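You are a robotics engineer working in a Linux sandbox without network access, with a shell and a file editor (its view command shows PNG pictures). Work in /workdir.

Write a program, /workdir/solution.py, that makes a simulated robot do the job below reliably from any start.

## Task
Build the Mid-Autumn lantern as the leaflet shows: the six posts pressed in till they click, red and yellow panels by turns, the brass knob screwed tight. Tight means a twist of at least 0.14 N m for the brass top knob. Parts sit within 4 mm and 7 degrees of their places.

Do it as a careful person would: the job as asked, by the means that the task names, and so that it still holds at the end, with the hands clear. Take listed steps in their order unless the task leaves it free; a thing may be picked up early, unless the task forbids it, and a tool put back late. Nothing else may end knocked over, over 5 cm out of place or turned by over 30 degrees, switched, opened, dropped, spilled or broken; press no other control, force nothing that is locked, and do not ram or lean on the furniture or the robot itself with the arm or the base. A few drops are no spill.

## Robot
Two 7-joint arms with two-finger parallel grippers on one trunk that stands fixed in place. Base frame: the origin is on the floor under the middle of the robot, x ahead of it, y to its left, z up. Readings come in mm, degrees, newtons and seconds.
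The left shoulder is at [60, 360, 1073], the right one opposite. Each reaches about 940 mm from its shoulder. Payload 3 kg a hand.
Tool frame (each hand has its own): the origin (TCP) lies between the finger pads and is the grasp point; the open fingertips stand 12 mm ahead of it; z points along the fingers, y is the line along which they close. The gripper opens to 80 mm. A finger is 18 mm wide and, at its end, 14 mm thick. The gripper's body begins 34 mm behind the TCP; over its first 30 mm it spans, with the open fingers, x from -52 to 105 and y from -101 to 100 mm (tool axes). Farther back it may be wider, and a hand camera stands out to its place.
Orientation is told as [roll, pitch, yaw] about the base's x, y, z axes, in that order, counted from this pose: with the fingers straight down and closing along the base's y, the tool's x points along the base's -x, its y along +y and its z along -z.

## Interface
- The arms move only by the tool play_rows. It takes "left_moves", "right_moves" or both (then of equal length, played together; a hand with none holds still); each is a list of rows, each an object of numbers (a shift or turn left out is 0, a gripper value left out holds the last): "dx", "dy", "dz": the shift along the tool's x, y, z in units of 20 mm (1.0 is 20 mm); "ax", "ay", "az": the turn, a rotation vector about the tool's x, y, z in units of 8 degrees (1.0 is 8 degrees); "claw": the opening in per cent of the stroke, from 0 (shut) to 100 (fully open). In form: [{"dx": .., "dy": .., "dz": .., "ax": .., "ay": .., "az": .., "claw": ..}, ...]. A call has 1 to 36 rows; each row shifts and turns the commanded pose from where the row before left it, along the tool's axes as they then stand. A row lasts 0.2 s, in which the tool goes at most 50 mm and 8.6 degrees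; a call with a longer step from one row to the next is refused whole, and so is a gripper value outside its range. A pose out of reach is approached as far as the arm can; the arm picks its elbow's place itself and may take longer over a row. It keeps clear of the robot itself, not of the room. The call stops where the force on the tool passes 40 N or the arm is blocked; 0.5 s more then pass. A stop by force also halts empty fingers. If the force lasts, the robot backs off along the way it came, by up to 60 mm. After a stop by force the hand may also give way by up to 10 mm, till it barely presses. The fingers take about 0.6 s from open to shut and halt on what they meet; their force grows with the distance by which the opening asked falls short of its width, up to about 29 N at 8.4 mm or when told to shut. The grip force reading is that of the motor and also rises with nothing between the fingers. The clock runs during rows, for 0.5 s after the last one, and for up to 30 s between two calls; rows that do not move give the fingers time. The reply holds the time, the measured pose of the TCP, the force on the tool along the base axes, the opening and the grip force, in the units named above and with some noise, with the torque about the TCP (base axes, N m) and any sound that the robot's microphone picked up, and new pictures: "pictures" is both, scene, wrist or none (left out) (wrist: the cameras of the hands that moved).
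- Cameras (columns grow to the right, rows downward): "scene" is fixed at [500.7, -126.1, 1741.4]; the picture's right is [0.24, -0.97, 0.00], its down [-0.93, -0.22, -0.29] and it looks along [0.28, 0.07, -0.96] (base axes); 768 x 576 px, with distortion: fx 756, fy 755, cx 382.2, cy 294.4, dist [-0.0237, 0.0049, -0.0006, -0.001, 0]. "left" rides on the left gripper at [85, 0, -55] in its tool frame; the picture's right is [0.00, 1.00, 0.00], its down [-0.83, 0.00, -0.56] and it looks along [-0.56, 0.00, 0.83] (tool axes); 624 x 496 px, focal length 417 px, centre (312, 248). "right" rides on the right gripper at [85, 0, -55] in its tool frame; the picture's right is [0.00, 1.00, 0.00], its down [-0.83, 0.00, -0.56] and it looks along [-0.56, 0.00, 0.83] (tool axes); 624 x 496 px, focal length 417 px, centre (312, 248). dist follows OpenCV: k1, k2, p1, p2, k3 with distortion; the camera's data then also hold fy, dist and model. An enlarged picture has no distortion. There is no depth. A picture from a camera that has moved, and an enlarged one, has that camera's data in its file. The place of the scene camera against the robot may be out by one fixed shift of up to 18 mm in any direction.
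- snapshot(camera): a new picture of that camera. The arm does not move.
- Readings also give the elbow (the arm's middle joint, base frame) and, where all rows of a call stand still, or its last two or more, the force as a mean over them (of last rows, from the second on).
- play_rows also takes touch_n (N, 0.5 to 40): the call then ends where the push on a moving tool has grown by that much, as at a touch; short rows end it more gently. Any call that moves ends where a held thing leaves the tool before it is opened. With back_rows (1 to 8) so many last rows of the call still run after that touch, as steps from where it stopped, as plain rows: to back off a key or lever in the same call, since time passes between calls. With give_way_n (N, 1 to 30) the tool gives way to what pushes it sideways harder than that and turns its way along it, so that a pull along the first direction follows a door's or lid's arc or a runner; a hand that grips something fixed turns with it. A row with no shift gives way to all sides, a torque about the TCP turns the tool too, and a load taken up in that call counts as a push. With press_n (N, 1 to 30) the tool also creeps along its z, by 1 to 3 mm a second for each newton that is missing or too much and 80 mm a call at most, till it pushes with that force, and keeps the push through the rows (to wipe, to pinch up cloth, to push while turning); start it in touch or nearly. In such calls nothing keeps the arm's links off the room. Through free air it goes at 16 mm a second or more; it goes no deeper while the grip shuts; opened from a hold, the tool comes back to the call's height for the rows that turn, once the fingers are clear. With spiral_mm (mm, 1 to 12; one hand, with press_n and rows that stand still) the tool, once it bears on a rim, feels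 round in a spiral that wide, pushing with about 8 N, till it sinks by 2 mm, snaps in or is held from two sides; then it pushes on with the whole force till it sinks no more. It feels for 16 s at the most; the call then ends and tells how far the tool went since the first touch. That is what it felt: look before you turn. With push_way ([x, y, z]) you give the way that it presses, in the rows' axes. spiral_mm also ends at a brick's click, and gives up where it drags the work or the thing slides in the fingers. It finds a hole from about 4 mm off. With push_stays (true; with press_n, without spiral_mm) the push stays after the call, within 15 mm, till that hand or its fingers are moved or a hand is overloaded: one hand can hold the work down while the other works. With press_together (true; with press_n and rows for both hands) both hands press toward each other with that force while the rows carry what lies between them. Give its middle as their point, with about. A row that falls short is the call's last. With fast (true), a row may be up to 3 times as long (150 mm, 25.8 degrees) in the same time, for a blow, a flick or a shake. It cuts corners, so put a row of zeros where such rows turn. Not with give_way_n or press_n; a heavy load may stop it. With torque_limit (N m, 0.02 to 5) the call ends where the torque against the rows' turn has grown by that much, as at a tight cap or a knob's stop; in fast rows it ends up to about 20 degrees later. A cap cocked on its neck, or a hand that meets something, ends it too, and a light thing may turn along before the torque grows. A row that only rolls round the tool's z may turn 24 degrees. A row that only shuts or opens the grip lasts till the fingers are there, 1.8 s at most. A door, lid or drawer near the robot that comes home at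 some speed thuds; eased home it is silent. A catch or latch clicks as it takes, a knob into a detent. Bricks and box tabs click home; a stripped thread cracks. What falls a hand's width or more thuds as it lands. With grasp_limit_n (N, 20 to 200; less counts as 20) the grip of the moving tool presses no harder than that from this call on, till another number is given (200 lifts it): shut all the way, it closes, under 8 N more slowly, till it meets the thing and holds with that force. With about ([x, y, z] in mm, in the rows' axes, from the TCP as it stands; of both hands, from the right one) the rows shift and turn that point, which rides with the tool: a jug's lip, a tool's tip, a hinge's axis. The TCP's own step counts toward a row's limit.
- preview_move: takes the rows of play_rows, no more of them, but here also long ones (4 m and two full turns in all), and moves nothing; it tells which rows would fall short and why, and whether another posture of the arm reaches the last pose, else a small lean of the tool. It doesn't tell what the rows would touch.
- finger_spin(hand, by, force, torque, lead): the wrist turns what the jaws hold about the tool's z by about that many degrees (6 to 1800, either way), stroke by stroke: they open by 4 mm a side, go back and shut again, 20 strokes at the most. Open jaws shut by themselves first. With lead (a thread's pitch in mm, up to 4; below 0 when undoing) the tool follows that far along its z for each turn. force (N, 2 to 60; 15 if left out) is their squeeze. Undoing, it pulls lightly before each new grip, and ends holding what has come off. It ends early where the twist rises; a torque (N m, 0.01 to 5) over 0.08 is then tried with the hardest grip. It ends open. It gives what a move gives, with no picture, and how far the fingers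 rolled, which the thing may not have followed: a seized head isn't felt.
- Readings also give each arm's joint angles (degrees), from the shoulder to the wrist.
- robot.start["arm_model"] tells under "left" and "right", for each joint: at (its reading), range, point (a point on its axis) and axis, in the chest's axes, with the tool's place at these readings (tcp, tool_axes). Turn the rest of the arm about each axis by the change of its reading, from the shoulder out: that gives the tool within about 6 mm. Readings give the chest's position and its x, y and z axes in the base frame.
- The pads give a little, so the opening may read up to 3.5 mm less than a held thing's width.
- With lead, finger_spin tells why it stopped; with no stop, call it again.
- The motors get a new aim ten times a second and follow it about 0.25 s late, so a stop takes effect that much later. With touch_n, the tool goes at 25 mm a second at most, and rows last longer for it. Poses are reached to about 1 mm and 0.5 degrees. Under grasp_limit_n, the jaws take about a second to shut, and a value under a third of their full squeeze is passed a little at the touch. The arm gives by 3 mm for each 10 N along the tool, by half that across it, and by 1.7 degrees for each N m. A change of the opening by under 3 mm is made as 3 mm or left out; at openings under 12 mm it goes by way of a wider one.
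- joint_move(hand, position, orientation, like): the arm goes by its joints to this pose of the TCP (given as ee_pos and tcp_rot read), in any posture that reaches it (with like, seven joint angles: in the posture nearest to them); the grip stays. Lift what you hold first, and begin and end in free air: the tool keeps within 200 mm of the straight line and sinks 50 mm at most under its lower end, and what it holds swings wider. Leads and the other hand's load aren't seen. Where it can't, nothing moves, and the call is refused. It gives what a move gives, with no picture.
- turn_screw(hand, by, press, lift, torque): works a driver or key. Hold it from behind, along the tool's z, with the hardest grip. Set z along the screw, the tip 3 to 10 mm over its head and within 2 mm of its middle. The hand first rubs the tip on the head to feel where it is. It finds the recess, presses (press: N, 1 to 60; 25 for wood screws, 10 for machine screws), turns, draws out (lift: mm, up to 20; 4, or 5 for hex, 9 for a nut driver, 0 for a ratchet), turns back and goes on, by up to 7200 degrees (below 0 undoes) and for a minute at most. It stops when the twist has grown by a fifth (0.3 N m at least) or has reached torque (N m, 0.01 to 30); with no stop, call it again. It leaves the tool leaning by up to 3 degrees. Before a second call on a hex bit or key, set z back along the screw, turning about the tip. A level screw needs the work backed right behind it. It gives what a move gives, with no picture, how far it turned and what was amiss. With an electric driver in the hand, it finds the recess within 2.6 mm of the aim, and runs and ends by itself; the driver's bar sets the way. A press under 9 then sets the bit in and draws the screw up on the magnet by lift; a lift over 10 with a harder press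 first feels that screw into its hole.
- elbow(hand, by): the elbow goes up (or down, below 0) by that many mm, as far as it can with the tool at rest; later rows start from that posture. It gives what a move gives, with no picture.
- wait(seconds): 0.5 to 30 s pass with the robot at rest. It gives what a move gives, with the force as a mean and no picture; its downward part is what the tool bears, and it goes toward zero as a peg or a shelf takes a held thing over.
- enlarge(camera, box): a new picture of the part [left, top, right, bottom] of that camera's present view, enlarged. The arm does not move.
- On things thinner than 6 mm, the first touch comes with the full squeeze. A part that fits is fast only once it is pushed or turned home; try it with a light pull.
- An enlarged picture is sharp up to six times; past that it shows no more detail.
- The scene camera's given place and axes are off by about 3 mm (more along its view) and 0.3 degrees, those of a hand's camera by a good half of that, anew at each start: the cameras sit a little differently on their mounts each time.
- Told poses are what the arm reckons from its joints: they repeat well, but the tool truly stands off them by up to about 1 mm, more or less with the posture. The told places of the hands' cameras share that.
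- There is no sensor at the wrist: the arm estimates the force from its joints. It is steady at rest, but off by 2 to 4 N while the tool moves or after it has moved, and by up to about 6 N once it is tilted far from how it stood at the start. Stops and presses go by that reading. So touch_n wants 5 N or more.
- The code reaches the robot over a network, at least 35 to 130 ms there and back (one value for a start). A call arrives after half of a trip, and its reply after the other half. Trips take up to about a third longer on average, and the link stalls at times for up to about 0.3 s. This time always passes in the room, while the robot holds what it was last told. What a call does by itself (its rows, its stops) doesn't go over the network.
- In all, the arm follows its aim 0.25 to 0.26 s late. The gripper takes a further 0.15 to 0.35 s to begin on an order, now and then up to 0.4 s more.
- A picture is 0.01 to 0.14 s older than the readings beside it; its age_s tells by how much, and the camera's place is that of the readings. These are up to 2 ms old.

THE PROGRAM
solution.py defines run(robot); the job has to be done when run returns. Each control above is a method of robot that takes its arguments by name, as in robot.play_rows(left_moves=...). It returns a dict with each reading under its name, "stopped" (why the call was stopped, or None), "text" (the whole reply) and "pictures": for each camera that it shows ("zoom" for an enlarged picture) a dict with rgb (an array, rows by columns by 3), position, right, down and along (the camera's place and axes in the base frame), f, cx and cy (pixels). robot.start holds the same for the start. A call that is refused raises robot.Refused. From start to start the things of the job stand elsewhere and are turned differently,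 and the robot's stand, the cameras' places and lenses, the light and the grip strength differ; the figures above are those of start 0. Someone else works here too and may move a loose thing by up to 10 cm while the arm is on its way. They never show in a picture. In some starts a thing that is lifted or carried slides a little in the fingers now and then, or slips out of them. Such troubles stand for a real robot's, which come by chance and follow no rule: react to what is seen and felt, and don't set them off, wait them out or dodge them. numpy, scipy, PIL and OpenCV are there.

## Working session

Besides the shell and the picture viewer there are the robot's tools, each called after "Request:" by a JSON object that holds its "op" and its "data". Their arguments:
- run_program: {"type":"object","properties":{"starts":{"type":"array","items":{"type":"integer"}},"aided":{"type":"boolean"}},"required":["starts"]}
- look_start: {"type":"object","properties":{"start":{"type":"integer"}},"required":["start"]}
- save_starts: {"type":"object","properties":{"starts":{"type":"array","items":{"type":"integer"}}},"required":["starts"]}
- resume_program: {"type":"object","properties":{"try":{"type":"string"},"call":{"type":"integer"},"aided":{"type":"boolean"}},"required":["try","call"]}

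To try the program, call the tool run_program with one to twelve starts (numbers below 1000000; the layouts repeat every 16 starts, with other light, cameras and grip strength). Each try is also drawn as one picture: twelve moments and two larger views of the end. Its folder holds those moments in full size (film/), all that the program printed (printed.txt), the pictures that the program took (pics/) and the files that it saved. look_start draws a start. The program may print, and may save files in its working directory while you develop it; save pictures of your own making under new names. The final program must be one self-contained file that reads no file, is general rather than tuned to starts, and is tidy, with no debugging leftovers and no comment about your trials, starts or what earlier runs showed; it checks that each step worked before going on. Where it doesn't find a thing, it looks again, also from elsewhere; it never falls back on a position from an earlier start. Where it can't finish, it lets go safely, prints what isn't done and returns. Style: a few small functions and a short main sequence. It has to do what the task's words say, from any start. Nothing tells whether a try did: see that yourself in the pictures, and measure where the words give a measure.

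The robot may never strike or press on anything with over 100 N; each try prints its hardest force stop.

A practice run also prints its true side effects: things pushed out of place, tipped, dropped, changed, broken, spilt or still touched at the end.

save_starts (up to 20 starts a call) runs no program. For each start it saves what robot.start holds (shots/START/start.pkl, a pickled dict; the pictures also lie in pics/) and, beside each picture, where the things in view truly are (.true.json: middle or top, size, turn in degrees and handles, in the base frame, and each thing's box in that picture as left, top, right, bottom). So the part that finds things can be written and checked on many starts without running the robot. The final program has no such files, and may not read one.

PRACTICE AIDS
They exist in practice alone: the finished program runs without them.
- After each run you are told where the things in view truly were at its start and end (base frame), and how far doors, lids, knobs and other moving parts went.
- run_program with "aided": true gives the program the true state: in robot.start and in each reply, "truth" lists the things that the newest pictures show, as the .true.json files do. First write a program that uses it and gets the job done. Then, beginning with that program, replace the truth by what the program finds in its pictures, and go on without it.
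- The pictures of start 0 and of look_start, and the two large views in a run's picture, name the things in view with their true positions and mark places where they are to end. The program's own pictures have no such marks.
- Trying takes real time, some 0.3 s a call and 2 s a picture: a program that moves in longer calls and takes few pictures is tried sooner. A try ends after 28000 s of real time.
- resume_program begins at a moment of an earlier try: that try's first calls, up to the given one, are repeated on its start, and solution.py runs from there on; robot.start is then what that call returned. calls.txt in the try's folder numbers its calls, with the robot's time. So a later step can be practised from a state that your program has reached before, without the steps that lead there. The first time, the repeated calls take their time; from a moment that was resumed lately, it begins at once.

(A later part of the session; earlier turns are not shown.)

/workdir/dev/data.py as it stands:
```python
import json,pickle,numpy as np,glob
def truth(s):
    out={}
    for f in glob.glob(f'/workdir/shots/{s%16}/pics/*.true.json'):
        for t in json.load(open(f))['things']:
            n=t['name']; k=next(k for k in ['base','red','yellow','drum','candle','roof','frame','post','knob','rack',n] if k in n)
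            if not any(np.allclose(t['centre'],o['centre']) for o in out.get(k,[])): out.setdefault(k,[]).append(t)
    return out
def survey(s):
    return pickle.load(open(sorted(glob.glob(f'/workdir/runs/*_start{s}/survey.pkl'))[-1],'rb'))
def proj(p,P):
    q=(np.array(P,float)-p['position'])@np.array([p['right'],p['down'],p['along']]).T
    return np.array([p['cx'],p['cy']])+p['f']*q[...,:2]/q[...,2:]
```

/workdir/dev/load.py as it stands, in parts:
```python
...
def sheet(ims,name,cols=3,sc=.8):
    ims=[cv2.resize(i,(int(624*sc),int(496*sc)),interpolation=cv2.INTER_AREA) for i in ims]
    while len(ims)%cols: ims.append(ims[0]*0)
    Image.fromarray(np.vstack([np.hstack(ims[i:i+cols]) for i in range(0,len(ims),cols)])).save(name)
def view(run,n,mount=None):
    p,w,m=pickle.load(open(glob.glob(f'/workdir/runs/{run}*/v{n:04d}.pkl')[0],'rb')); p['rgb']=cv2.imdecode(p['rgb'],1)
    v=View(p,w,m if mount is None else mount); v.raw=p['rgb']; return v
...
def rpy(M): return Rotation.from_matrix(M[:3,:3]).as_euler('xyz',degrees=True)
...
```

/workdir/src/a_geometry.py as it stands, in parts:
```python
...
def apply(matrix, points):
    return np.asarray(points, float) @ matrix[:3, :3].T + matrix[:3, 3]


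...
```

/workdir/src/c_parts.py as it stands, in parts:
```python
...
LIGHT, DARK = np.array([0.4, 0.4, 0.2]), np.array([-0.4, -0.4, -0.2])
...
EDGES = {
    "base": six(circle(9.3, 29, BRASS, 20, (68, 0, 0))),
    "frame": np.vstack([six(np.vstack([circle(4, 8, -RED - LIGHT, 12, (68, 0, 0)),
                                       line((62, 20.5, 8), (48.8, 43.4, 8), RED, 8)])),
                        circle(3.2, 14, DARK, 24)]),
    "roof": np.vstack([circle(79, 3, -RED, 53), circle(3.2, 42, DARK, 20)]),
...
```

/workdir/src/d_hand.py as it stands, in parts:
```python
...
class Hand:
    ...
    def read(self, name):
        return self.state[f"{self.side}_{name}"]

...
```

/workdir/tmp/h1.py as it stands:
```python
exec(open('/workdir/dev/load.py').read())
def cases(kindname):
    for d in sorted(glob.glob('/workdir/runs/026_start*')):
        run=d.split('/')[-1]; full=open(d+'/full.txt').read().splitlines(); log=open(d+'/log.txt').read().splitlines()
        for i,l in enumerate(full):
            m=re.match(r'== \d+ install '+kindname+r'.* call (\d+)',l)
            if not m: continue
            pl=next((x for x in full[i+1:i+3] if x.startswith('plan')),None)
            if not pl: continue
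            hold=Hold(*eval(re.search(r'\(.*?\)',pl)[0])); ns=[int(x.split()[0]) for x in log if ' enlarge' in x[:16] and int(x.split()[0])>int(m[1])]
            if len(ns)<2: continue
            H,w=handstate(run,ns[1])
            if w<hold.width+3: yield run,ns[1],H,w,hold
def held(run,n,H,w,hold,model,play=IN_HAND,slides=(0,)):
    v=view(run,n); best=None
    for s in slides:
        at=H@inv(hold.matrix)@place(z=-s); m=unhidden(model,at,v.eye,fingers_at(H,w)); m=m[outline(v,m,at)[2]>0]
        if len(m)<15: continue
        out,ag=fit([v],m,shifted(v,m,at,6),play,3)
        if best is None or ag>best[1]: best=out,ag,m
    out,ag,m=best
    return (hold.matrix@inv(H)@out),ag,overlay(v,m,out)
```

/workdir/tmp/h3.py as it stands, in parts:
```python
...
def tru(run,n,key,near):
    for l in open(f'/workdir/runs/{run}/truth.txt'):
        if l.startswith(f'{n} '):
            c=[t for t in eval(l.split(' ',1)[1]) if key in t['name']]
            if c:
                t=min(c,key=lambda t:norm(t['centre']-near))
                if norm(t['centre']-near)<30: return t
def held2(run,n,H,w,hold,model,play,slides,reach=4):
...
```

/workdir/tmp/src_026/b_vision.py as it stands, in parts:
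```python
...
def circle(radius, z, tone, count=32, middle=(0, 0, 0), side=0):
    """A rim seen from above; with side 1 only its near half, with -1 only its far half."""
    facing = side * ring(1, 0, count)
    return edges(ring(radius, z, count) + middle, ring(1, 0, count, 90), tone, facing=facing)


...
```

```bash
cd /workdir && for s in 48 49 52 57; do grep -m8 "   fit" runs/031_start$s/log.txt | tail -5 | cut -c1-140; grep "   fit" runs/031_start$s/log.txt | sed -n 9p | cut -c1-140; echo; done; python - <<'E'
exec(open('/workdir/dev/load.py').read())
ims=[]
for s in (48,49,52,57,53,50):
    n=[int(l.split()[1][1:-1]) for l in open(f'runs/031_start{s}/log.txt') if l.startswith('   fit') and l.split()[1].endswith(']')][1]
    ims.append(view(f'031_start{s}',n).raw)
sheet(ims,'tmp/m.png',3,.7)
E
```

```text
   fit [34] [ 821.84  -42.86 1032.58] rpy[ -0.22  11.35 161.07] moved[ 0.81 -0.42 -0.62] agree 0.81
   fit [34] [ 821.36  -42.7  1030.94] rpy[ -0.19   8.35 161.08] moved[ 1.   -0.51  3.74] agree 0.81
   fit [34] [ 820.48  -42.37 1027.9 ] rpy[ -0.2    4.04 161.09] moved[ 1.78 -0.78  7.69] agree 0.83
   fit [34] [ 819.68  -42.05 1025.31] rpy[ -0.22  -0.15 161.11] moved[ 1.98 -0.83 13.1 ] agree 0.63
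   fit [34] [ 820.86  -42.51 1033.69] rpy[ -0.24  -0.08 161.11] moved[ 0.94 -0.1   5.44] agree 0.85
   fit [34] [ 820.43  -42.33 1028.05] rpy[ -0.21   2.36 161.1 ] moved[ 1.27 -0.94  4.63] agree 0.78

   fit [36] [ 807.99  -39.71 1028.42] rpy[ -0.31   0.5  162.44] moved[-0.82  0.24 -4.18] agree 0.70
   fit [36] [ 808.07  -39.72 1028.74] rpy[ -0.29   0.44 162.44] moved[0.68 0.13 2.14] agree 0.74
   fit [36] [ 807.44  -39.51 1026.42] rpy[ -0.3    1.   162.44] moved[ 1.93 -0.64  6.83] agree 0.71
   fit [36] [ 807.33  -39.47 1025.98] rpy[ -0.29   1.1  162.44] moved[ 1.69 -0.95 14.38] agree 0.71
   fit [36] [ 808.34  -39.73 1033.76] rpy[ -0.15  -3.42 162.45] moved[ 0.84 -0.21  6.04] agree 0.85
   fit [36] [ 808.08  -39.65 1033.54] rpy[ -0.15  -5.52 162.46] moved[ 1.89 -0.56 10.56] agree 0.85

   fit [34] [ 812.17  -24.25 1028.7 ] rpy[  0.31   1.01 162.76] moved[-0.73 -0.02 -3.5 ] agree 0.72
   fit [34] [ 811.79  -24.14 1027.38] rpy[  0.31   1.34 162.76] moved[ 0.25 -0.31  1.18] agree 0.74
   fit [34] [ 811.43  -24.03 1026.13] rpy[  0.17   0.98 162.76] moved[ 1.89 -0.81  6.93] agree 0.61
   fit [34] [ 810.76  -23.81 1024.44] rpy[  0.15  -2.36 162.75] moved[ 2.23 -0.88 13.24] agree 0.57
   fit [34] [ 812.88  -24.46 1030.31] rpy[  0.25   6.2  162.76] moved[ 1.43 -0.3   3.02] agree 0.83
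   fit [34] [ 811.28  -23.98 1025.88] rpy[  0.17  -0.27 162.75] moved[ 1.06 -0.55  3.37] agree 0.67

   fit [36] [ 820.62  -20.24 1028.73] rpy[  0.05   0.11 167.16] moved[-0.74  0.06 -3.77] agree 0.76
   fit [36] [ 820.56  -20.21 1028.49] rpy[  0.05   0.16 167.16] moved[0.67 0.13 1.99] agree 0.80
   fit [36] [ 819.95  -20.13 1026.45] rpy[  0.     0.67 167.16] moved[ 2.05 -0.58  6.94] agree 0.71
   fit [36] [ 819.83  -20.1  1026.01] rpy[ -0.01   0.77 167.16] moved[ 2.91 -1.12 14.5 ] agree 0.71
   fit [36] [ 821.38  -20.44 1030.42] rpy[  0.22   4.95 167.16] moved[ 1.4  -0.44  2.87] agree 0.89
   fit [36] [ 820.05  -20.16 1026.84] rpy[  0.16   0.59 167.16] moved[ 1.87 -0.2   4.04] agree 0.70
```

View /workdir/tmp/m.png

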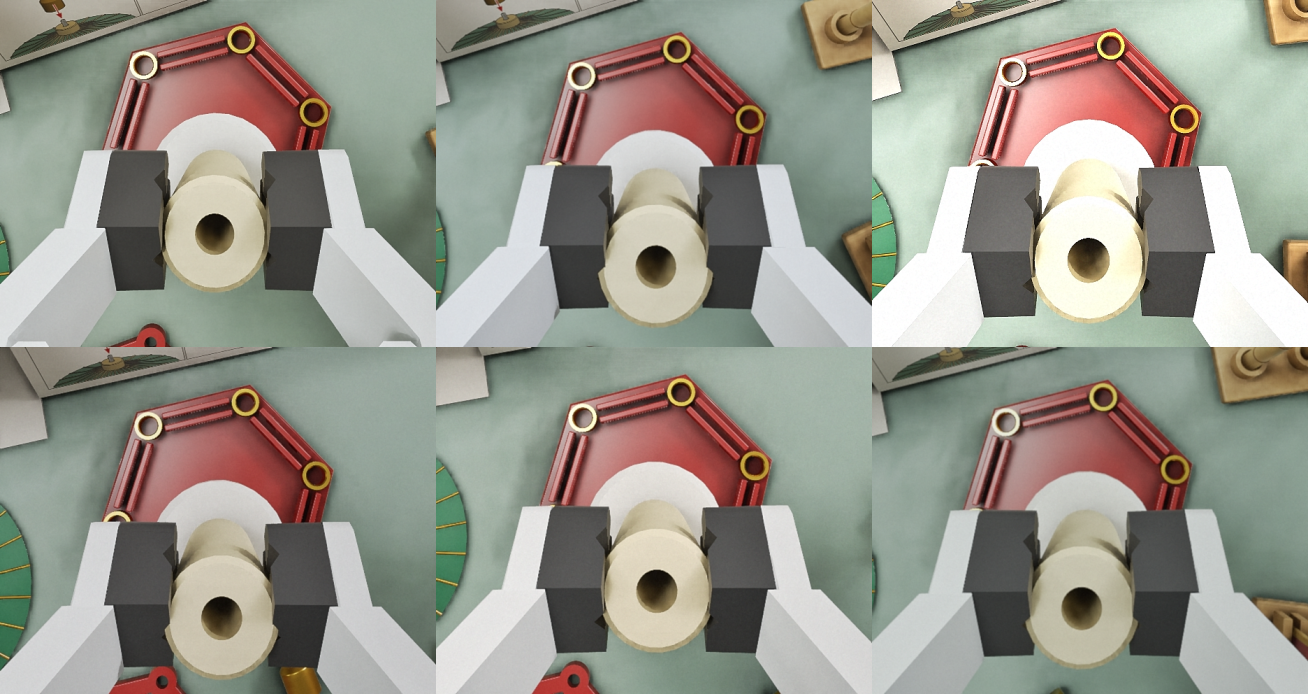

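```bash
cd /workdir && sed -i "s#'/workdir/runs/026_start\*'#'/workdir/runs/0[23][61]_start*'#; s#for x in full\[i+1:i+3\]#for x in full[i+1:i+3]#" tmp/h1.py && cat > tmp/h6.py <<'E'
__name__='x'
exec(open('/workdir/tmp/h3.py').read())
def test(k,model,play,slides=(0,),reach=5):
    mid={'post':65.5,'panel':58,'candle':42,'drum':39.5,'roof':21,'frame':7,'knob':16}[k]; E=[]
    for c in cases(k):
        run,n,H,w,hold=c; nom=H@inv(hold.matrix); t=tru(run,n,k,apply(nom,(0,0,mid)))
        if not t: continue
        T=apply(inv(nom),t['centre'])-(0,0,mid); b,bg,_=held2(*c,model,play,slides,reach); b=inv(nom)@b
        E.append(np.r_[apply(b,(0,0,mid))-(0,0,mid)-T,rpy(b)[1],t['tilt'],bg,T[2]])
    E=np.array(E); print(k,len(E),'mean',E.mean(0),'sd',E.std(0),'min',E.min(0),'max',E.max(0))
if sys.argv[1]=='a':
    test('candle',EDGES['candle'],(1.5,1,3,.5,1,.5))
    test('candle',np.vstack([circle(9,83.3,LIGHT,side=-1),circle(3.05,84,DARK),circle(19,13.5,LIGHT,64,side=1)]),(1.5,1,3,.5,1,.5))
    test('candle',np.vstack([circle(8.4,84,LIGHT),circle(3.05,84,DARK),circle(19,13.5,LIGHT,64,side=1)]),(1.5,1,3,.5,1,.5))
else:
    test('drum',EDGES['drum'],(1.5,1,3,0,0,0)); test('roof',EDGES['roof'],(1.5,1,3,.5,1,.5)); test('frame',EDGES['frame'],(1.5,1,3,.5,4,.5))
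    test('post',EDGES['post'],(1.5,1,3,.5,3,.5))
E
export OMP_NUM_THREADS=1 OPENBLAS_NUM_THREADS=1; python tmp/h6.py a > tmp/o1.txt & python tmp/h6.py b > tmp/o2.txt; wait; cat tmp/o1.txt tmp/o2.txt; sed -n '/install candle/,$p' runs/031_start59/full.txt | head -3; grep -A12 "^36 " runs/031_start59/log.txt | grep play | cut -c1-150;  grep -A22 "^36 " runs/031_start59/log.txt | tail -8 | grep play | cut -c1-200
```

```text
== 2 install candle call 22 t 40.5 real 74
plan candle left (0, 79, 0, 45, 16, 20) [11.2, 8.4] [661.9 141.3 799.   75.   45. ] [ 815.7  -75.   841.  -195.6   45. ]
   measured candle 0.65 [ 0.31 -0.09  0.  ]
38 l play_rows 3 {} t78.8 [816.9, -74.9, 1032.5] [0.2, 44.7, 164.9] F[1.9, 1.6, -0.6] w16.9 g43.4 q[16.3, 50.1, 21.1, 66.2, -51.1, 28.2, -133.5]   [2.
39 l play_rows 3 {'touch_n': 6} t80.3 [817.3, -74.9, 1020.8] [0.2, 44.7, 164.9] F[1.9, 0.0, -0.1] w16.9 g43.0 q[16.6, 50.8, 20.4, 66.4, -51.8, 27.2, -
40 l play_rows 5 {'touch_n': 6} t81.8 [817.4, -75.0, 1015.4] [0.2, 44.7, 164.9] F[0.8, -0.3, 0.3] w16.9 g42.7 q[16.7, 51.2, 20.0, 66.4, -52.1, 26.8, -
41 l play_rows 4 {'touch_n': 6} t83.2 [816.6, -74.3, 1010.9] [0.2, 44.7, 164.9] F[1.2, -0.2, 0.1] w16.9 g43.1 q[16.8, 51.3, 19.7, 66.8, -52.5, 26.3, -
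44 l play_rows 15 {'touch_n': 6} t88.2 [817.2, -75.3, 973.0] [0.2, 44.7, 164.9] F[-0.3, 1.0, 1.1] w16.9 g42.6 q[18.0, 54.3, 17.4, 66.2, -54.4, 23.6, -128.8] stopped in row 3 (left hand): the force on 
45 l play_rows 13 {'touch_n': 6} t89.2 [817.1, -75.3, 972.3] [0.2, 44.7, 164.9] F[-0.2, 0.6, 0.5] w16.9 g42.9 q[18.1, 54.4, 17.3, 66.2, -54.4, 23.5, -128.7] stopped in row 1 (left hand): the force on 
46 l play_rows 4 {} t90.6 [815.8, -75.0, 1033.2] [0.1, 44.9, 164.8] F[0.3, -0.8, -0.1] w16.9 g42.7 q[16.5, 49.7, 20.6, 66.8, -51.2, 27.8, -133.1]   [2.9s]Traceback (most recent call last):
  File "/workdir/tmp/h6.py", line 16, in <module>
    test('drum',EDGES['drum'],(1.5,1,3,0,0,0)); test('roof',EDGES['roof'],(1.5,1,3,.5,1,.5)); test('frame',EDGES['frame'],(1.5,1,3,.5,4,.5))
    ~~~~^^^^^^^^^^^^^^^^^^^^^^^^^^^^^^^^^^^^^^
  File "/workdir/tmp/h6.py", line 5, in test
    for c in cases(k):
             ~~~~~^^^
  File "<string>", line 4, in cases
FileNotFoundError: [Errno 2] No such file or directory: '/workdir/runs/021_start0/full.txt'
Traceback (most recent call last):
  File "/workdir/tmp/h6.py", line 12, in <module>
    test('candle',EDGES['candle'],(1.5,1,3,.5,1,.5))
    ~~~~^^^^^^^^^^^^^^^^^^^^^^^^^^^^^^^^^^^^^^^^^^^^
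  File "/workdir/tmp/h6.py", line 5, in test
    for c in cases(k):
             ~~~~~^^^
  File "<string>", line 4, in cases
FileNotFoundError: [Errno 2] No such file or directory: '/workdir/runs/021_start0/full.txt'
```

```bash
cd /workdir && ls && ls src dev && wc -l src/*.py dev/*.py
```

```text
dev
pics
runs
shots
solution.py
src
start0
tmp
dev:
build.py
data.py
dry.py
dryall.sh
e1.py
e2.py
e3.py
e4.py
e5.py
findall.py
hooks.py
lib0.py
load.py
meas.py
mont.py
pics.py
showsurv.py
views.py
x1.py
x10.py
x11.py
x2.py
x3.py
x4.py
x5.py
x6.py
x7.py
x8.py
x9.py

src:
a_geometry.py
b_vision.py
c_parts.py
d_hand.py
e_bench.py
f_carry.py
f_room.py
g_lantern.py
h_recover.py
z_main.py
   69 src/a_geometry.py
  177 src/b_vision.py
  111 src/c_parts.py
  209 src/d_hand.py
  183 src/e_bench.py
  129 src/f_carry.py
   71 src/f_room.py
  148 src/g_lantern.py
   45 src/h_recover.py
   18 src/z_main.py
    5 dev/build.py
   13 dev/data.py
   54 dev/dry.py
   42 dev/e1.py
   27 dev/e2.py
   38 dev/e3.py
   61 dev/e4.py
    8 dev/e5.py
   22 dev/findall.py
   43 dev/hooks.py
   53 dev/lib0.py
   37 dev/load.py
   61 dev/meas.py
   11 dev/mont.py
    6 dev/pics.py
    7 dev/showsurv.py
   10 dev/views.py
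    5 dev/x1.py
   33 dev/x10.py
   15 dev/x11.py
   22 dev/x2.py
   36 dev/x3.py
   25 dev/x4.py
   15 dev/x5.py
    7 dev/x6.py
    6 dev/x7.py
   16 dev/x8.py
   11 dev/x9.py
 1849 total
```

```bash
cd /workdir && cat src/a_geometry.py src/b_vision.py src/c_parts.py
```

```text
"""Builds the Mid-Autumn lantern: candle, drum, posts, panels, frame, roof, knob.

Lengths are in mm and angles in degrees. The place of a thing is a 4x4 matrix whose origin
is the middle of its foot. A pose of a hand is (x, y, z, yaw, pitch).
"""
import itertools
from collections import namedtuple

import cv2
import numpy as np
from numpy.linalg import inv, norm
from scipy.optimize import least_squares
from scipy.spatial import KDTree
from scipy.spatial.transform import Rotation

TABLE, TABLE_EDGE = 720.0, 540.0  # height of its top, and x of its front
SIXTHS = range(0, 360, 60)
NOWHERE = np.zeros((0, 3))


class Trouble(Exception):
    """A step did not work."""


class NoWay(Trouble):
    """There is no room or reach for a move; nothing has been touched."""


# ---------------------------------------------------------------- geometry

def place(x=0.0, y=0.0, z=0.0, yaw=0.0, pitch=0.0, roll=0.0):
    matrix = np.eye(4)
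    matrix[:3, :3] = Rotation.from_euler("xyz", [roll, pitch, yaw], degrees=True).as_matrix()
    matrix[:3, 3] = x, y, z
    return matrix


def tool(pose):
    return place(*pose) @ np.diag([-1.0, 1.0, -1.0, 1.0])


def apply(matrix, points):
    return np.asarray(points, float) @ matrix[:3, :3].T + matrix[:3, 3]


def heading(vector):
    return np.degrees(np.arctan2(vector[1], vector[0]))


def wrap(angle, period=360):
    return (angle + period / 2) % period - period / 2


def polar(radius, angle, z=0.0):
    angle = np.radians(angle)
    return np.stack(np.broadcast_arrays(radius * np.cos(angle), radius * np.sin(angle), z), -1)


def ring(radius, z, count=12, start=0):
    return polar(radius, start + np.arange(count) * 360 / count, z)


def grid(xs, ys, zs):
    return np.array(list(itertools.product(*map(np.atleast_1d, (xs, ys, zs)))), float)


def unit(vectors):
    return vectors / (norm(vectors, axis=-1, keepdims=True) + 1e-9)


# ---------------------------------------------------------------- pictures

class View:
    """A picture, with the means to tell where a point shows in it and what colour is there."""

    def __init__(self, picture, white, mount):
        self.told_eye = np.array(picture["position"], float)
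        self.told_axes = np.array([picture["right"], picture["down"], picture["along"]], float)
        self.f, self.centre = picture["f"], np.array([picture["cx"], picture["cy"]]) - 0.5
        self.rgb = cv2.GaussianBlur((picture["rgb"] + np.float32(8)) / np.float32(white), (0, 0), 0.9)
        self.size = np.array(self.rgb.shape[1::-1])
        self.correct(mount)
        r, g, b = np.log(self.rgb).transpose(2, 0, 1)
        above = lambda value, limit, blur: np.clip((value - limit) / blur + 0.5, 0, 1)
        self.colours = {
            "red": above(r - g + 0.9 * np.minimum(b - g, 0), 0.13, 0.08),
            "green": above(g - r, 0.13, 0.1),
            "gold": above(g - b, 0.25, 0.12) * above(r - g, 0.05, 0.08),
            "white": above(g, 0.08, 0.1) * above(r - g, 0.045, 0.04) * above(b - g, -0.25, 0.1),
        }
        self.colours["brass"] = np.maximum(self.colours["gold"], self.colours["white"])  # it may gleam
        self.colours["bare"] = above(-np.hypot(r - g, b - g), -0.13, 0.06) * (1 - self.colours["white"])

    def correct(self, mount):
        self.eye = self.told_eye + mount[:3] @ self.told_axes
        self.axes = Rotation.from_rotvec(mount[3:], degrees=True).as_matrix() @ self.told_axes

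    def pixels(self, points):
        local = (points - self.eye) @ self.axes.T
        return self.centre + self.f * local[..., :2] / np.maximum(local[..., 2:], 1)

    def shows(self, pixels):
        return ((pixels >= 1) & (pixels <= self.size - 2)).all(-1)

    def colour(self, name, points):
        """How much each point has the named colour; NaN where it is out of sight or behind the open fingers."""
        pixels = self.pixels(points)
        across, down = np.moveaxis((pixels - self.centre) / self.f, -1, 0)
        u, v = np.moveaxis(np.clip(pixels + 0.5, 0, self.size - 1).astype(int), -1, 0)
        return np.where(self.shows(pixels) & ((down < 0.27) | (abs(across) < 0.36)), self.colours[name][v, u], np.nan)


def table_colour(picture):
    pixels = picture["rgb"][100:350].reshape(-1, 3) + 8.0
    white = np.median(pixels, 0)
    for limit in (0.2, 0.1, 0.07):
        white = np.median(pixels[np.ptp(np.log(pixels / white), axis=1) < limit], 0)
    return white


def likeness(views, marks, spots):
    """For each spot (x, y, yaw): how well the marks (colour, weight, points) match, up to 1."""
    cos, sin = np.cos(np.radians(spots[:, 2:])), np.sin(np.radians(spots[:, 2:]))
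    score = 0
    for colour, weight, (x, y, z) in [(c, w, p.T) for c, w, p in marks]:
        points = np.stack(np.broadcast_arrays(
            spots[:, :1] + cos * x - sin * y, spots[:, 1:2] + sin * x + cos * y, TABLE + z), -1)
        found = np.hstack([view.colour(colour, points) for view in views])
        match = np.nansum(found if weight > 0 else 1 - found, 1)
        score += abs(weight) * match / np.maximum(np.isfinite(found).sum(1), 0.9 * len(x))
    return score / sum(abs(weight) for _, weight, _ in marks)


def search(views, marks, period, area):
    """The place on the table where the marks match best, and how well they do."""
    spots = grid(np.arange(*area[0], 5), np.arange(*area[1], 5), 0)
    seed = likeness(views, marks[:1], spots)
    spots = spots[np.argsort(-seed)[:1 + (seed > 0.7 * seed.max()).sum()]]
    spots = (spots[:, None] + grid(0, 0, np.arange(0, period, 6))).reshape(-1, 3)
    for step in (2.5, 1.2, 0.6, 0):
        scores = np.hstack([likeness(views, marks, spots[i:i + 4000]) for i in range(0, len(spots), 4000)])
        best = spots[np.argsort(-scores)[:30]]
        around = (-step, 0, step)
        spots = (best[:, None] + grid(around, around, around if period > 6 else 0)).reshape(-1, 3)
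    return place(*best[0, :2], TABLE, best[0, 2]), scores.max()


# An edge is a row of: point (3), direction (3), radius, tone (3), facing (3).
# Seen from the camera the thing lies to the left of the direction and is stronger in the tone.
# With a radius the point lies on an axis, and the edge is the outline of a rod round it.
# An edge with a facing shows only from that side.

def edges(points, directions, tone, radius=0.0, facing=(0, 0, 0)):
    rows = np.zeros((len(points), 13))
    rows[:, :3], rows[:, 3:6], rows[:, 6], rows[:, 7:10], rows[:, 10:] = points, directions, radius, tone, facing
    return rows


def circle(radius, z, tone, count=32, middle=(0, 0, 0), side=0):
    """A rim seen from above; with side 1 only its near half, with -1 only its far half."""
    facing = side * ring(1, 0, count)
    return edges(ring(radius, z, count) + middle, ring(1, 0, count, 90), tone, facing=facing)


def line(start, end, tone, count=12, radius=0.0):
    return edges(np.linspace(start, end, count), unit(np.subtract(end, start)), tone, radius)


def rod(radius, low, high, tone, count=12):
    ends = (0, 0, low), (0, 0, high)
    return np.vstack([line(*ends, tone, count, radius), line(*ends[::-1], tone, count, radius)])


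def outline(view, model, at):
    """The pixels of a model's edges, the way out of the thing there, and pixels per mm."""
    points, along = apply(at, model[:, :3]), model[:, 3:6] @ at[:3, :3].T
    sight = points - view.eye
    points = points + model[:, 6:7] * unit(np.cross(sight, along))
    pixels = view.pixels(points)
    tangent = unit(view.pixels(points + 0.01 * along) - pixels)
    shown = view.shows(pixels) & ((unit(sight) * (model[:, 10:] @ at[:3, :3].T)).sum(1) <= 0)
    return pixels, tangent[:, ::-1] * (-1, 1), shown * view.f / np.maximum(sight @ view.axes[2], 1)


def tones(view, pixels, weights):
    u, v = np.moveaxis(pixels, -1, 0).astype("f4")
    return (cv2.remap(view.rgb, u, v, cv2.INTER_LINEAR, borderMode=cv2.BORDER_REPLICATE) * weights).sum(2)


def trace(view, model, at, window):
    """Looks for each edge within the window (mm). Gives pixel, normal, mm per pixel (0: not seen) and if in view."""
    pixels, normals, scale = outline(view, model, at)
    reach = np.maximum(window * scale, 2)[:, None]
    stride = np.ceil(reach / 9)
    steps = np.arange(-11, 12) * stride
    profile = tones(view, pixels[:, None] + normals[:, None] * steps[..., None], model[:, None, 7:10])
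    drop, steps = profile[:, :-2] - profile[:, 2:], steps[:, 1:-1]
    peak = np.argmax(np.where(abs(steps) <= reach, drop * np.exp(-0.5 * (steps / reach) ** 2), -9), 1)
    a, b, c = (drop[np.arange(len(peak)), peak + i] for i in (-1, 0, 1))
    offset = stride[:, 0] * (peak - 10 + np.clip(0.5 * (a - c) / (a - 2 * b + c - 1e-9), -0.5, 0.5))
    seen = (b > 0.9 * np.maximum(a, c)) & (b > 0.035) & (scale > 0)
    return pixels + normals * offset[:, None], normals, seen / np.maximum(scale, 1e-9), scale > 0


def shifted(view, model, at, reach):
    """The place within reach (mm) along the thing's x and y where its edges show best."""
    pixels, normals, scale = outline(view, model, at)
    slopes = [outline(view, model, at @ place(*step))[0] - pixels for step in ((1, 0), (0, 1))]
    shifts = grid(np.arange(-reach, reach, 0.35), np.arange(-reach, reach, 0.35), 0)
    pixels = pixels + np.tensordot(shifts[:, :2], slopes, 1)
    span = normals * np.maximum(0.3 * scale, 1.5)[:, None]
    drop = tones(view, pixels - span, model[:, 7:10]) - tones(view, pixels + span, model[:, 7:10])
    return at @ place(*shifts[np.argmax((np.clip(drop, -0.03, 0.12) * (scale > 0)).sum(1))])


def fit(views, model, at, play, window=4.0, mount=None):
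    """Fits a model's edges to the pictures.

    play tells how far the thing may be from its given place: along and about its own x, y, z.
    With mount, the camera's mounting is fitted too. Gives the place and the share of edges that agree.
    """
    play = np.r_[play, np.zeros(6) if mount is None else (2, 2, 2, 0.5, 0.5, 0.5)]
    free = play > 0

    def unpack(x):
        full = np.zeros(12)
        full[free] = x * play[free]
        if mount is not None:
            mount[:] = full[6:]
            for view in views:
                view.correct(mount)
        return at @ place(*full[:3], *full[5:2:-1])

    def gaps(x):
        now = unpack(x)
        return np.concatenate([((outline(view, model, now)[0] - found) * normals).sum(1) * scale
                               for view, (found, normals, scale, _) in zip(views, traces)])

    x = np.zeros(free.sum())
    for width in window * np.array([1, 0.7, 0.45, 0.25, 0.15]) + 0.2:
        traces = [trace(view, model, unpack(x), width) for view in views]
        soft = lambda gap: width / 4 * np.sign(gap) * np.sqrt(np.log1p((4 * gap / width) ** 2))
        x = least_squares(lambda x: np.r_[soft(gaps(x)), 0.15 * x], x, diff_step=1e-4, x_scale=1 / play[free]).x
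    seen, shown = (np.concatenate([t[i] for t in traces]) for i in (2, 3))
    agree = (seen > 0) & (abs(gaps(x)) < 0.25 + 0.5 * seen)
    return unpack(x), agree.sum() / max(shown.sum(), 0.4 * len(shown))

# ---------------------------------------------------------------- what the parts look like

POST_SEATS = np.arange(-2.5, 3) * 42
PANEL_SEATS = np.arange(-2.5, 3) * 38

# name: (period of its yaw, [(colour, weight, points)]); a weight below 0 means "not this colour".
# The first mark holds at any yaw.
MARKS = {
    "base": (60, [("red", 1, np.vstack([ring(20, 17, 3), ring(42, 17)])),
                  ("brass", 1, np.vstack([ring(8, 0, 6) + c for c in ring(68, 29, 6)])),
                  ("red", -1, np.vstack([ring(100, 8, 6), ring(86, 8, 6, 30)]))]),
    "frame": (60, [("red", 0.3, ring(8, 14, 6)),
                   ("red", 2, np.vstack([ring(r, 7, 6) for r in (25, 45, 60)] + [ring(59, 7, 6, 30)])),
                   ("bare", 1, np.vstack([ring(38, 4, 6, 30), ring(76, 4, 6, 30)]))]),
    "roof": (1, [("green", 2, np.vstack([ring(73, 5, 17), ring(50, 16, 17)])),
                 ("brass", 0.5, ring(8, 42, 6)), ("green", -1, ring(86, 3, 17))]),
    "drum": (1, [("brass", 1.5, np.vstack([ring(13, 67, 7), ring(23, 67, 11)])),
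                 ("brass", -1, ring(33, 67)), ("bare", -0.5, ring(18, 5, 6)), ("bare", 0.5, ring(42, 0))]),
    "candle": (1, [("white", 1, np.vstack([ring(6, 84, 6), ring(15, 14, 7)])),
                   ("white", -0.5, grid(0, 0, (30, 38, 46, 54, 62, 84, 84))),
                   ("bare", -2, np.vstack([ring(15, 14), ring(6, 84, 6)])), ("bare", 1, ring(28, 7))]),
    "knob": (1, [("gold", 1, np.vstack([ring(0, 11, 1), ring(6, 11, 6)])), ("bare", 1, ring(25, 8, 16))]),
    "post rack": (180, [("gold", 0.5, ring(16, 12, 6)),
                        ("gold", 1, grid((0, -17, 17), np.arange(-3, 4) * 40, 12)),
                        ("gold", 2, grid(0, POST_SEATS, (60, 90, 115, 128))),
                        ("gold", -2, grid(0, np.arange(-3, 4) * 42, (100, 125))),
                        ("gold", -1, grid((-30, 30), np.arange(-3, 4) * 45, 6))]),
    "panel rack": (180, [("bare", -0.5, ring(25, 12, 8)),
                         ("gold", 2, grid((-31, 31), np.arange(-3, 4) * 36, 12)),
                         ("bare", -1, grid((-20, 20), PANEL_SEATS, (60, 100))),
                         ("gold", 1, grid((-20, 0, 20), PANEL_SEATS, 121)),
                         ("bare", 1, grid((-41, 41), np.arange(-3, 4) * 36, 6)),
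                         ("bare", 1, grid((-25, 0, 25), (-121, 121), 6))]),
}

LIGHT, DARK = np.array([0.4, 0.4, 0.2]), np.array([-0.4, -0.4, -0.2])
WARM, RED, BRASS = np.array([1.5, 0, -1.5]), np.array([1.5, -1.5, 0]), np.array([0, 1.0, 0])


def turned(model, at):
    rows = model.copy()
    rows[:, :3] = apply(at, model[:, :3])
    rows[:, 3:6], rows[:, 10:] = model[:, 3:6] @ at[:3, :3].T, model[:, 10:] @ at[:3, :3].T
    return rows


def six(model):
    return np.vstack([turned(model, place(yaw=angle)) for angle in SIXTHS])


def joint(x):
    """The dark line across a panel's top bar."""
    return np.vstack([line((x - 0.3, -1.3, 115.5), (x - 0.3, 1.3, 115.5), LIGHT, 6),
                      line((x + 0.3, 1.3, 115.5), (x + 0.3, -1.3, 115.5), LIGHT, 6)])


EDGES = {
    "base": six(circle(9.3, 29, BRASS, 20, (68, 0, 0))),
    "frame": np.vstack([six(np.vstack([circle(4, 8, -RED - LIGHT, 12, (68, 0, 0)),
                                       line((62, 20.5, 8), (48.8, 43.4, 8), RED, 8)])),
                        circle(3.2, 14, DARK, 24)]),
    "roof": np.vstack([circle(79, 3, -RED, 53), circle(3.2, 42, DARK, 20)]),
    "drum": np.vstack([circle(27, 67, LIGHT, 40), circle(3.05, 79, DARK)]),
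    "candle": np.vstack([circle(9, 84, LIGHT), circle(3.05, 84, DARK), circle(19, 14, LIGHT, side=1)]),
    "rod": np.vstack([rod(2.5, 197, 203, -WARM, 8), circle(2.2, 203.5, -WARM, 24, side=-1)]),
    "knob": np.vstack([circle(11, 18, WARM), circle(11, 0.3, WARM, 24, side=1), circle(1, 32, LIGHT, 12)]),
    "held knob": np.vstack([circle(11, 0.3, RED, 48, side=1), circle(1, 32, WARM, 12, side=-1)]
                           + [rod(radius, z, z + 0.1, WARM, 1) for radius, z in ((4, 26), (3, 28), (2, 30))]),
    "post": np.vstack([rod(6, 25, 116, WARM, 16), rod(3.4, 122, 126, WARM, 3)] + [
        circle(6, node + edge, LIGHT * edge, 24, side=1) for node in (41, 83) for edge in (-0.8, 0.8)]),
    "panel": np.vstack([line((-22, -2, 115), (22, -2, 115), LIGHT, 8), line((22, 2, 115), (-22, 2, 115), LIGHT, 8),
                        joint(-20), joint(20)]),
    "held panel": np.vstack([line((-23.5, -2, 2), (-23.5, -2, 112), LIGHT, 16), line((-23.5, 2, 112), (-23.5, 2, 2), LIGHT, 16),
                             line((-24, 1.3, 0.5), (-24, -1.3, 0.5), LIGHT, 10), joint(-20)]),
}

# ---------------------------------------------------------------- the room that the parts take

def tube(radius, low, high):
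    count = max(4, int(radius * 1.3))
    return np.vstack([ring(radius, z, count) for z in np.linspace(low, high, 2 + int((high - low) / 5))])


def slab(x, y, low, high):
    spread = lambda a, b: np.linspace(a, b, 2 + int((b - a) / 7))
    return grid(spread(-x, x), spread(-y, y), spread(low, high))


BULK = {
    "rod": tube(2.5, 17, 204),
    "base": np.vstack([tube(77, 5, 29), ring(83, 17, 6), ring(45, 17, 30)]),
    "candle": np.vstack([tube(19, 0, 14), tube(9, 14, 84)]),
    "drum": np.vstack([tube(27, 0, 67), ring(17, 67, 20), tube(8, 67, 79)]),
    "frame": np.vstack([ring(77, 8, 6), tube(11, 14, 14)] + [ring(r, 8, 6) for r in range(16, 75, 5)] + [ring(66, 8, 60)]),
    "roof": np.vstack([ring(r, 3 + (79 - r) * 0.42, int(r * 1.2)) for r in range(79, 15, -7)] + [tube(13, 29, 42)]),
    "knob": np.vstack([tube(11, 0, 19), tube(3, 24, 32)]),
    "post": np.vstack([tube(6, 0, 120), tube(3.4, 123, 126), ring(1.2, 131, 4)]),
    "panel": slab(24, 2, 0, 116),
    "post rack": np.vstack([slab(22, 127, 12, 12), slab(10, 115, 28, 28)]),
    "panel rack": np.vstack([slab(35, 114, 12, 12), slab(28, 105, 32, 32)]),
}
LYING = place(-9.5, 0, 11, pitch=90)  # the knob on its side, seen from the table under its middle
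BULK["lying knob"] = apply(LYING, BULK["knob"])
MARKS["lying knob"] = (360, [("bare", -1, ring(5, 11, 6)),
                             ("bare", -1, grid((-8, 0, 8), (-9.5, 9.5), 11)), ("bare", -1, grid((13, 16, 19), 0, 11)),
                             ("bare", 1, grid((-7, 0, 7), (-13, 13), 11)), ("bare", 1, grid(-12.5, (-8, 0, 8), 11)),
                             ("bare", 1, np.vstack([grid(14, (-9.5, 9.5), 11), grid(19, (-6, 6), 11), grid(25, 0, 11)]))])

MARKS["standing knob"] = (1, [("bare", -1, ring(5, 11, 6)), ("bare", -2, ring(9.5, 19, 16)), ("bare", 2, ring(13, 19, 16)),
                              ("bare", 1, ring(18, 11))])
```

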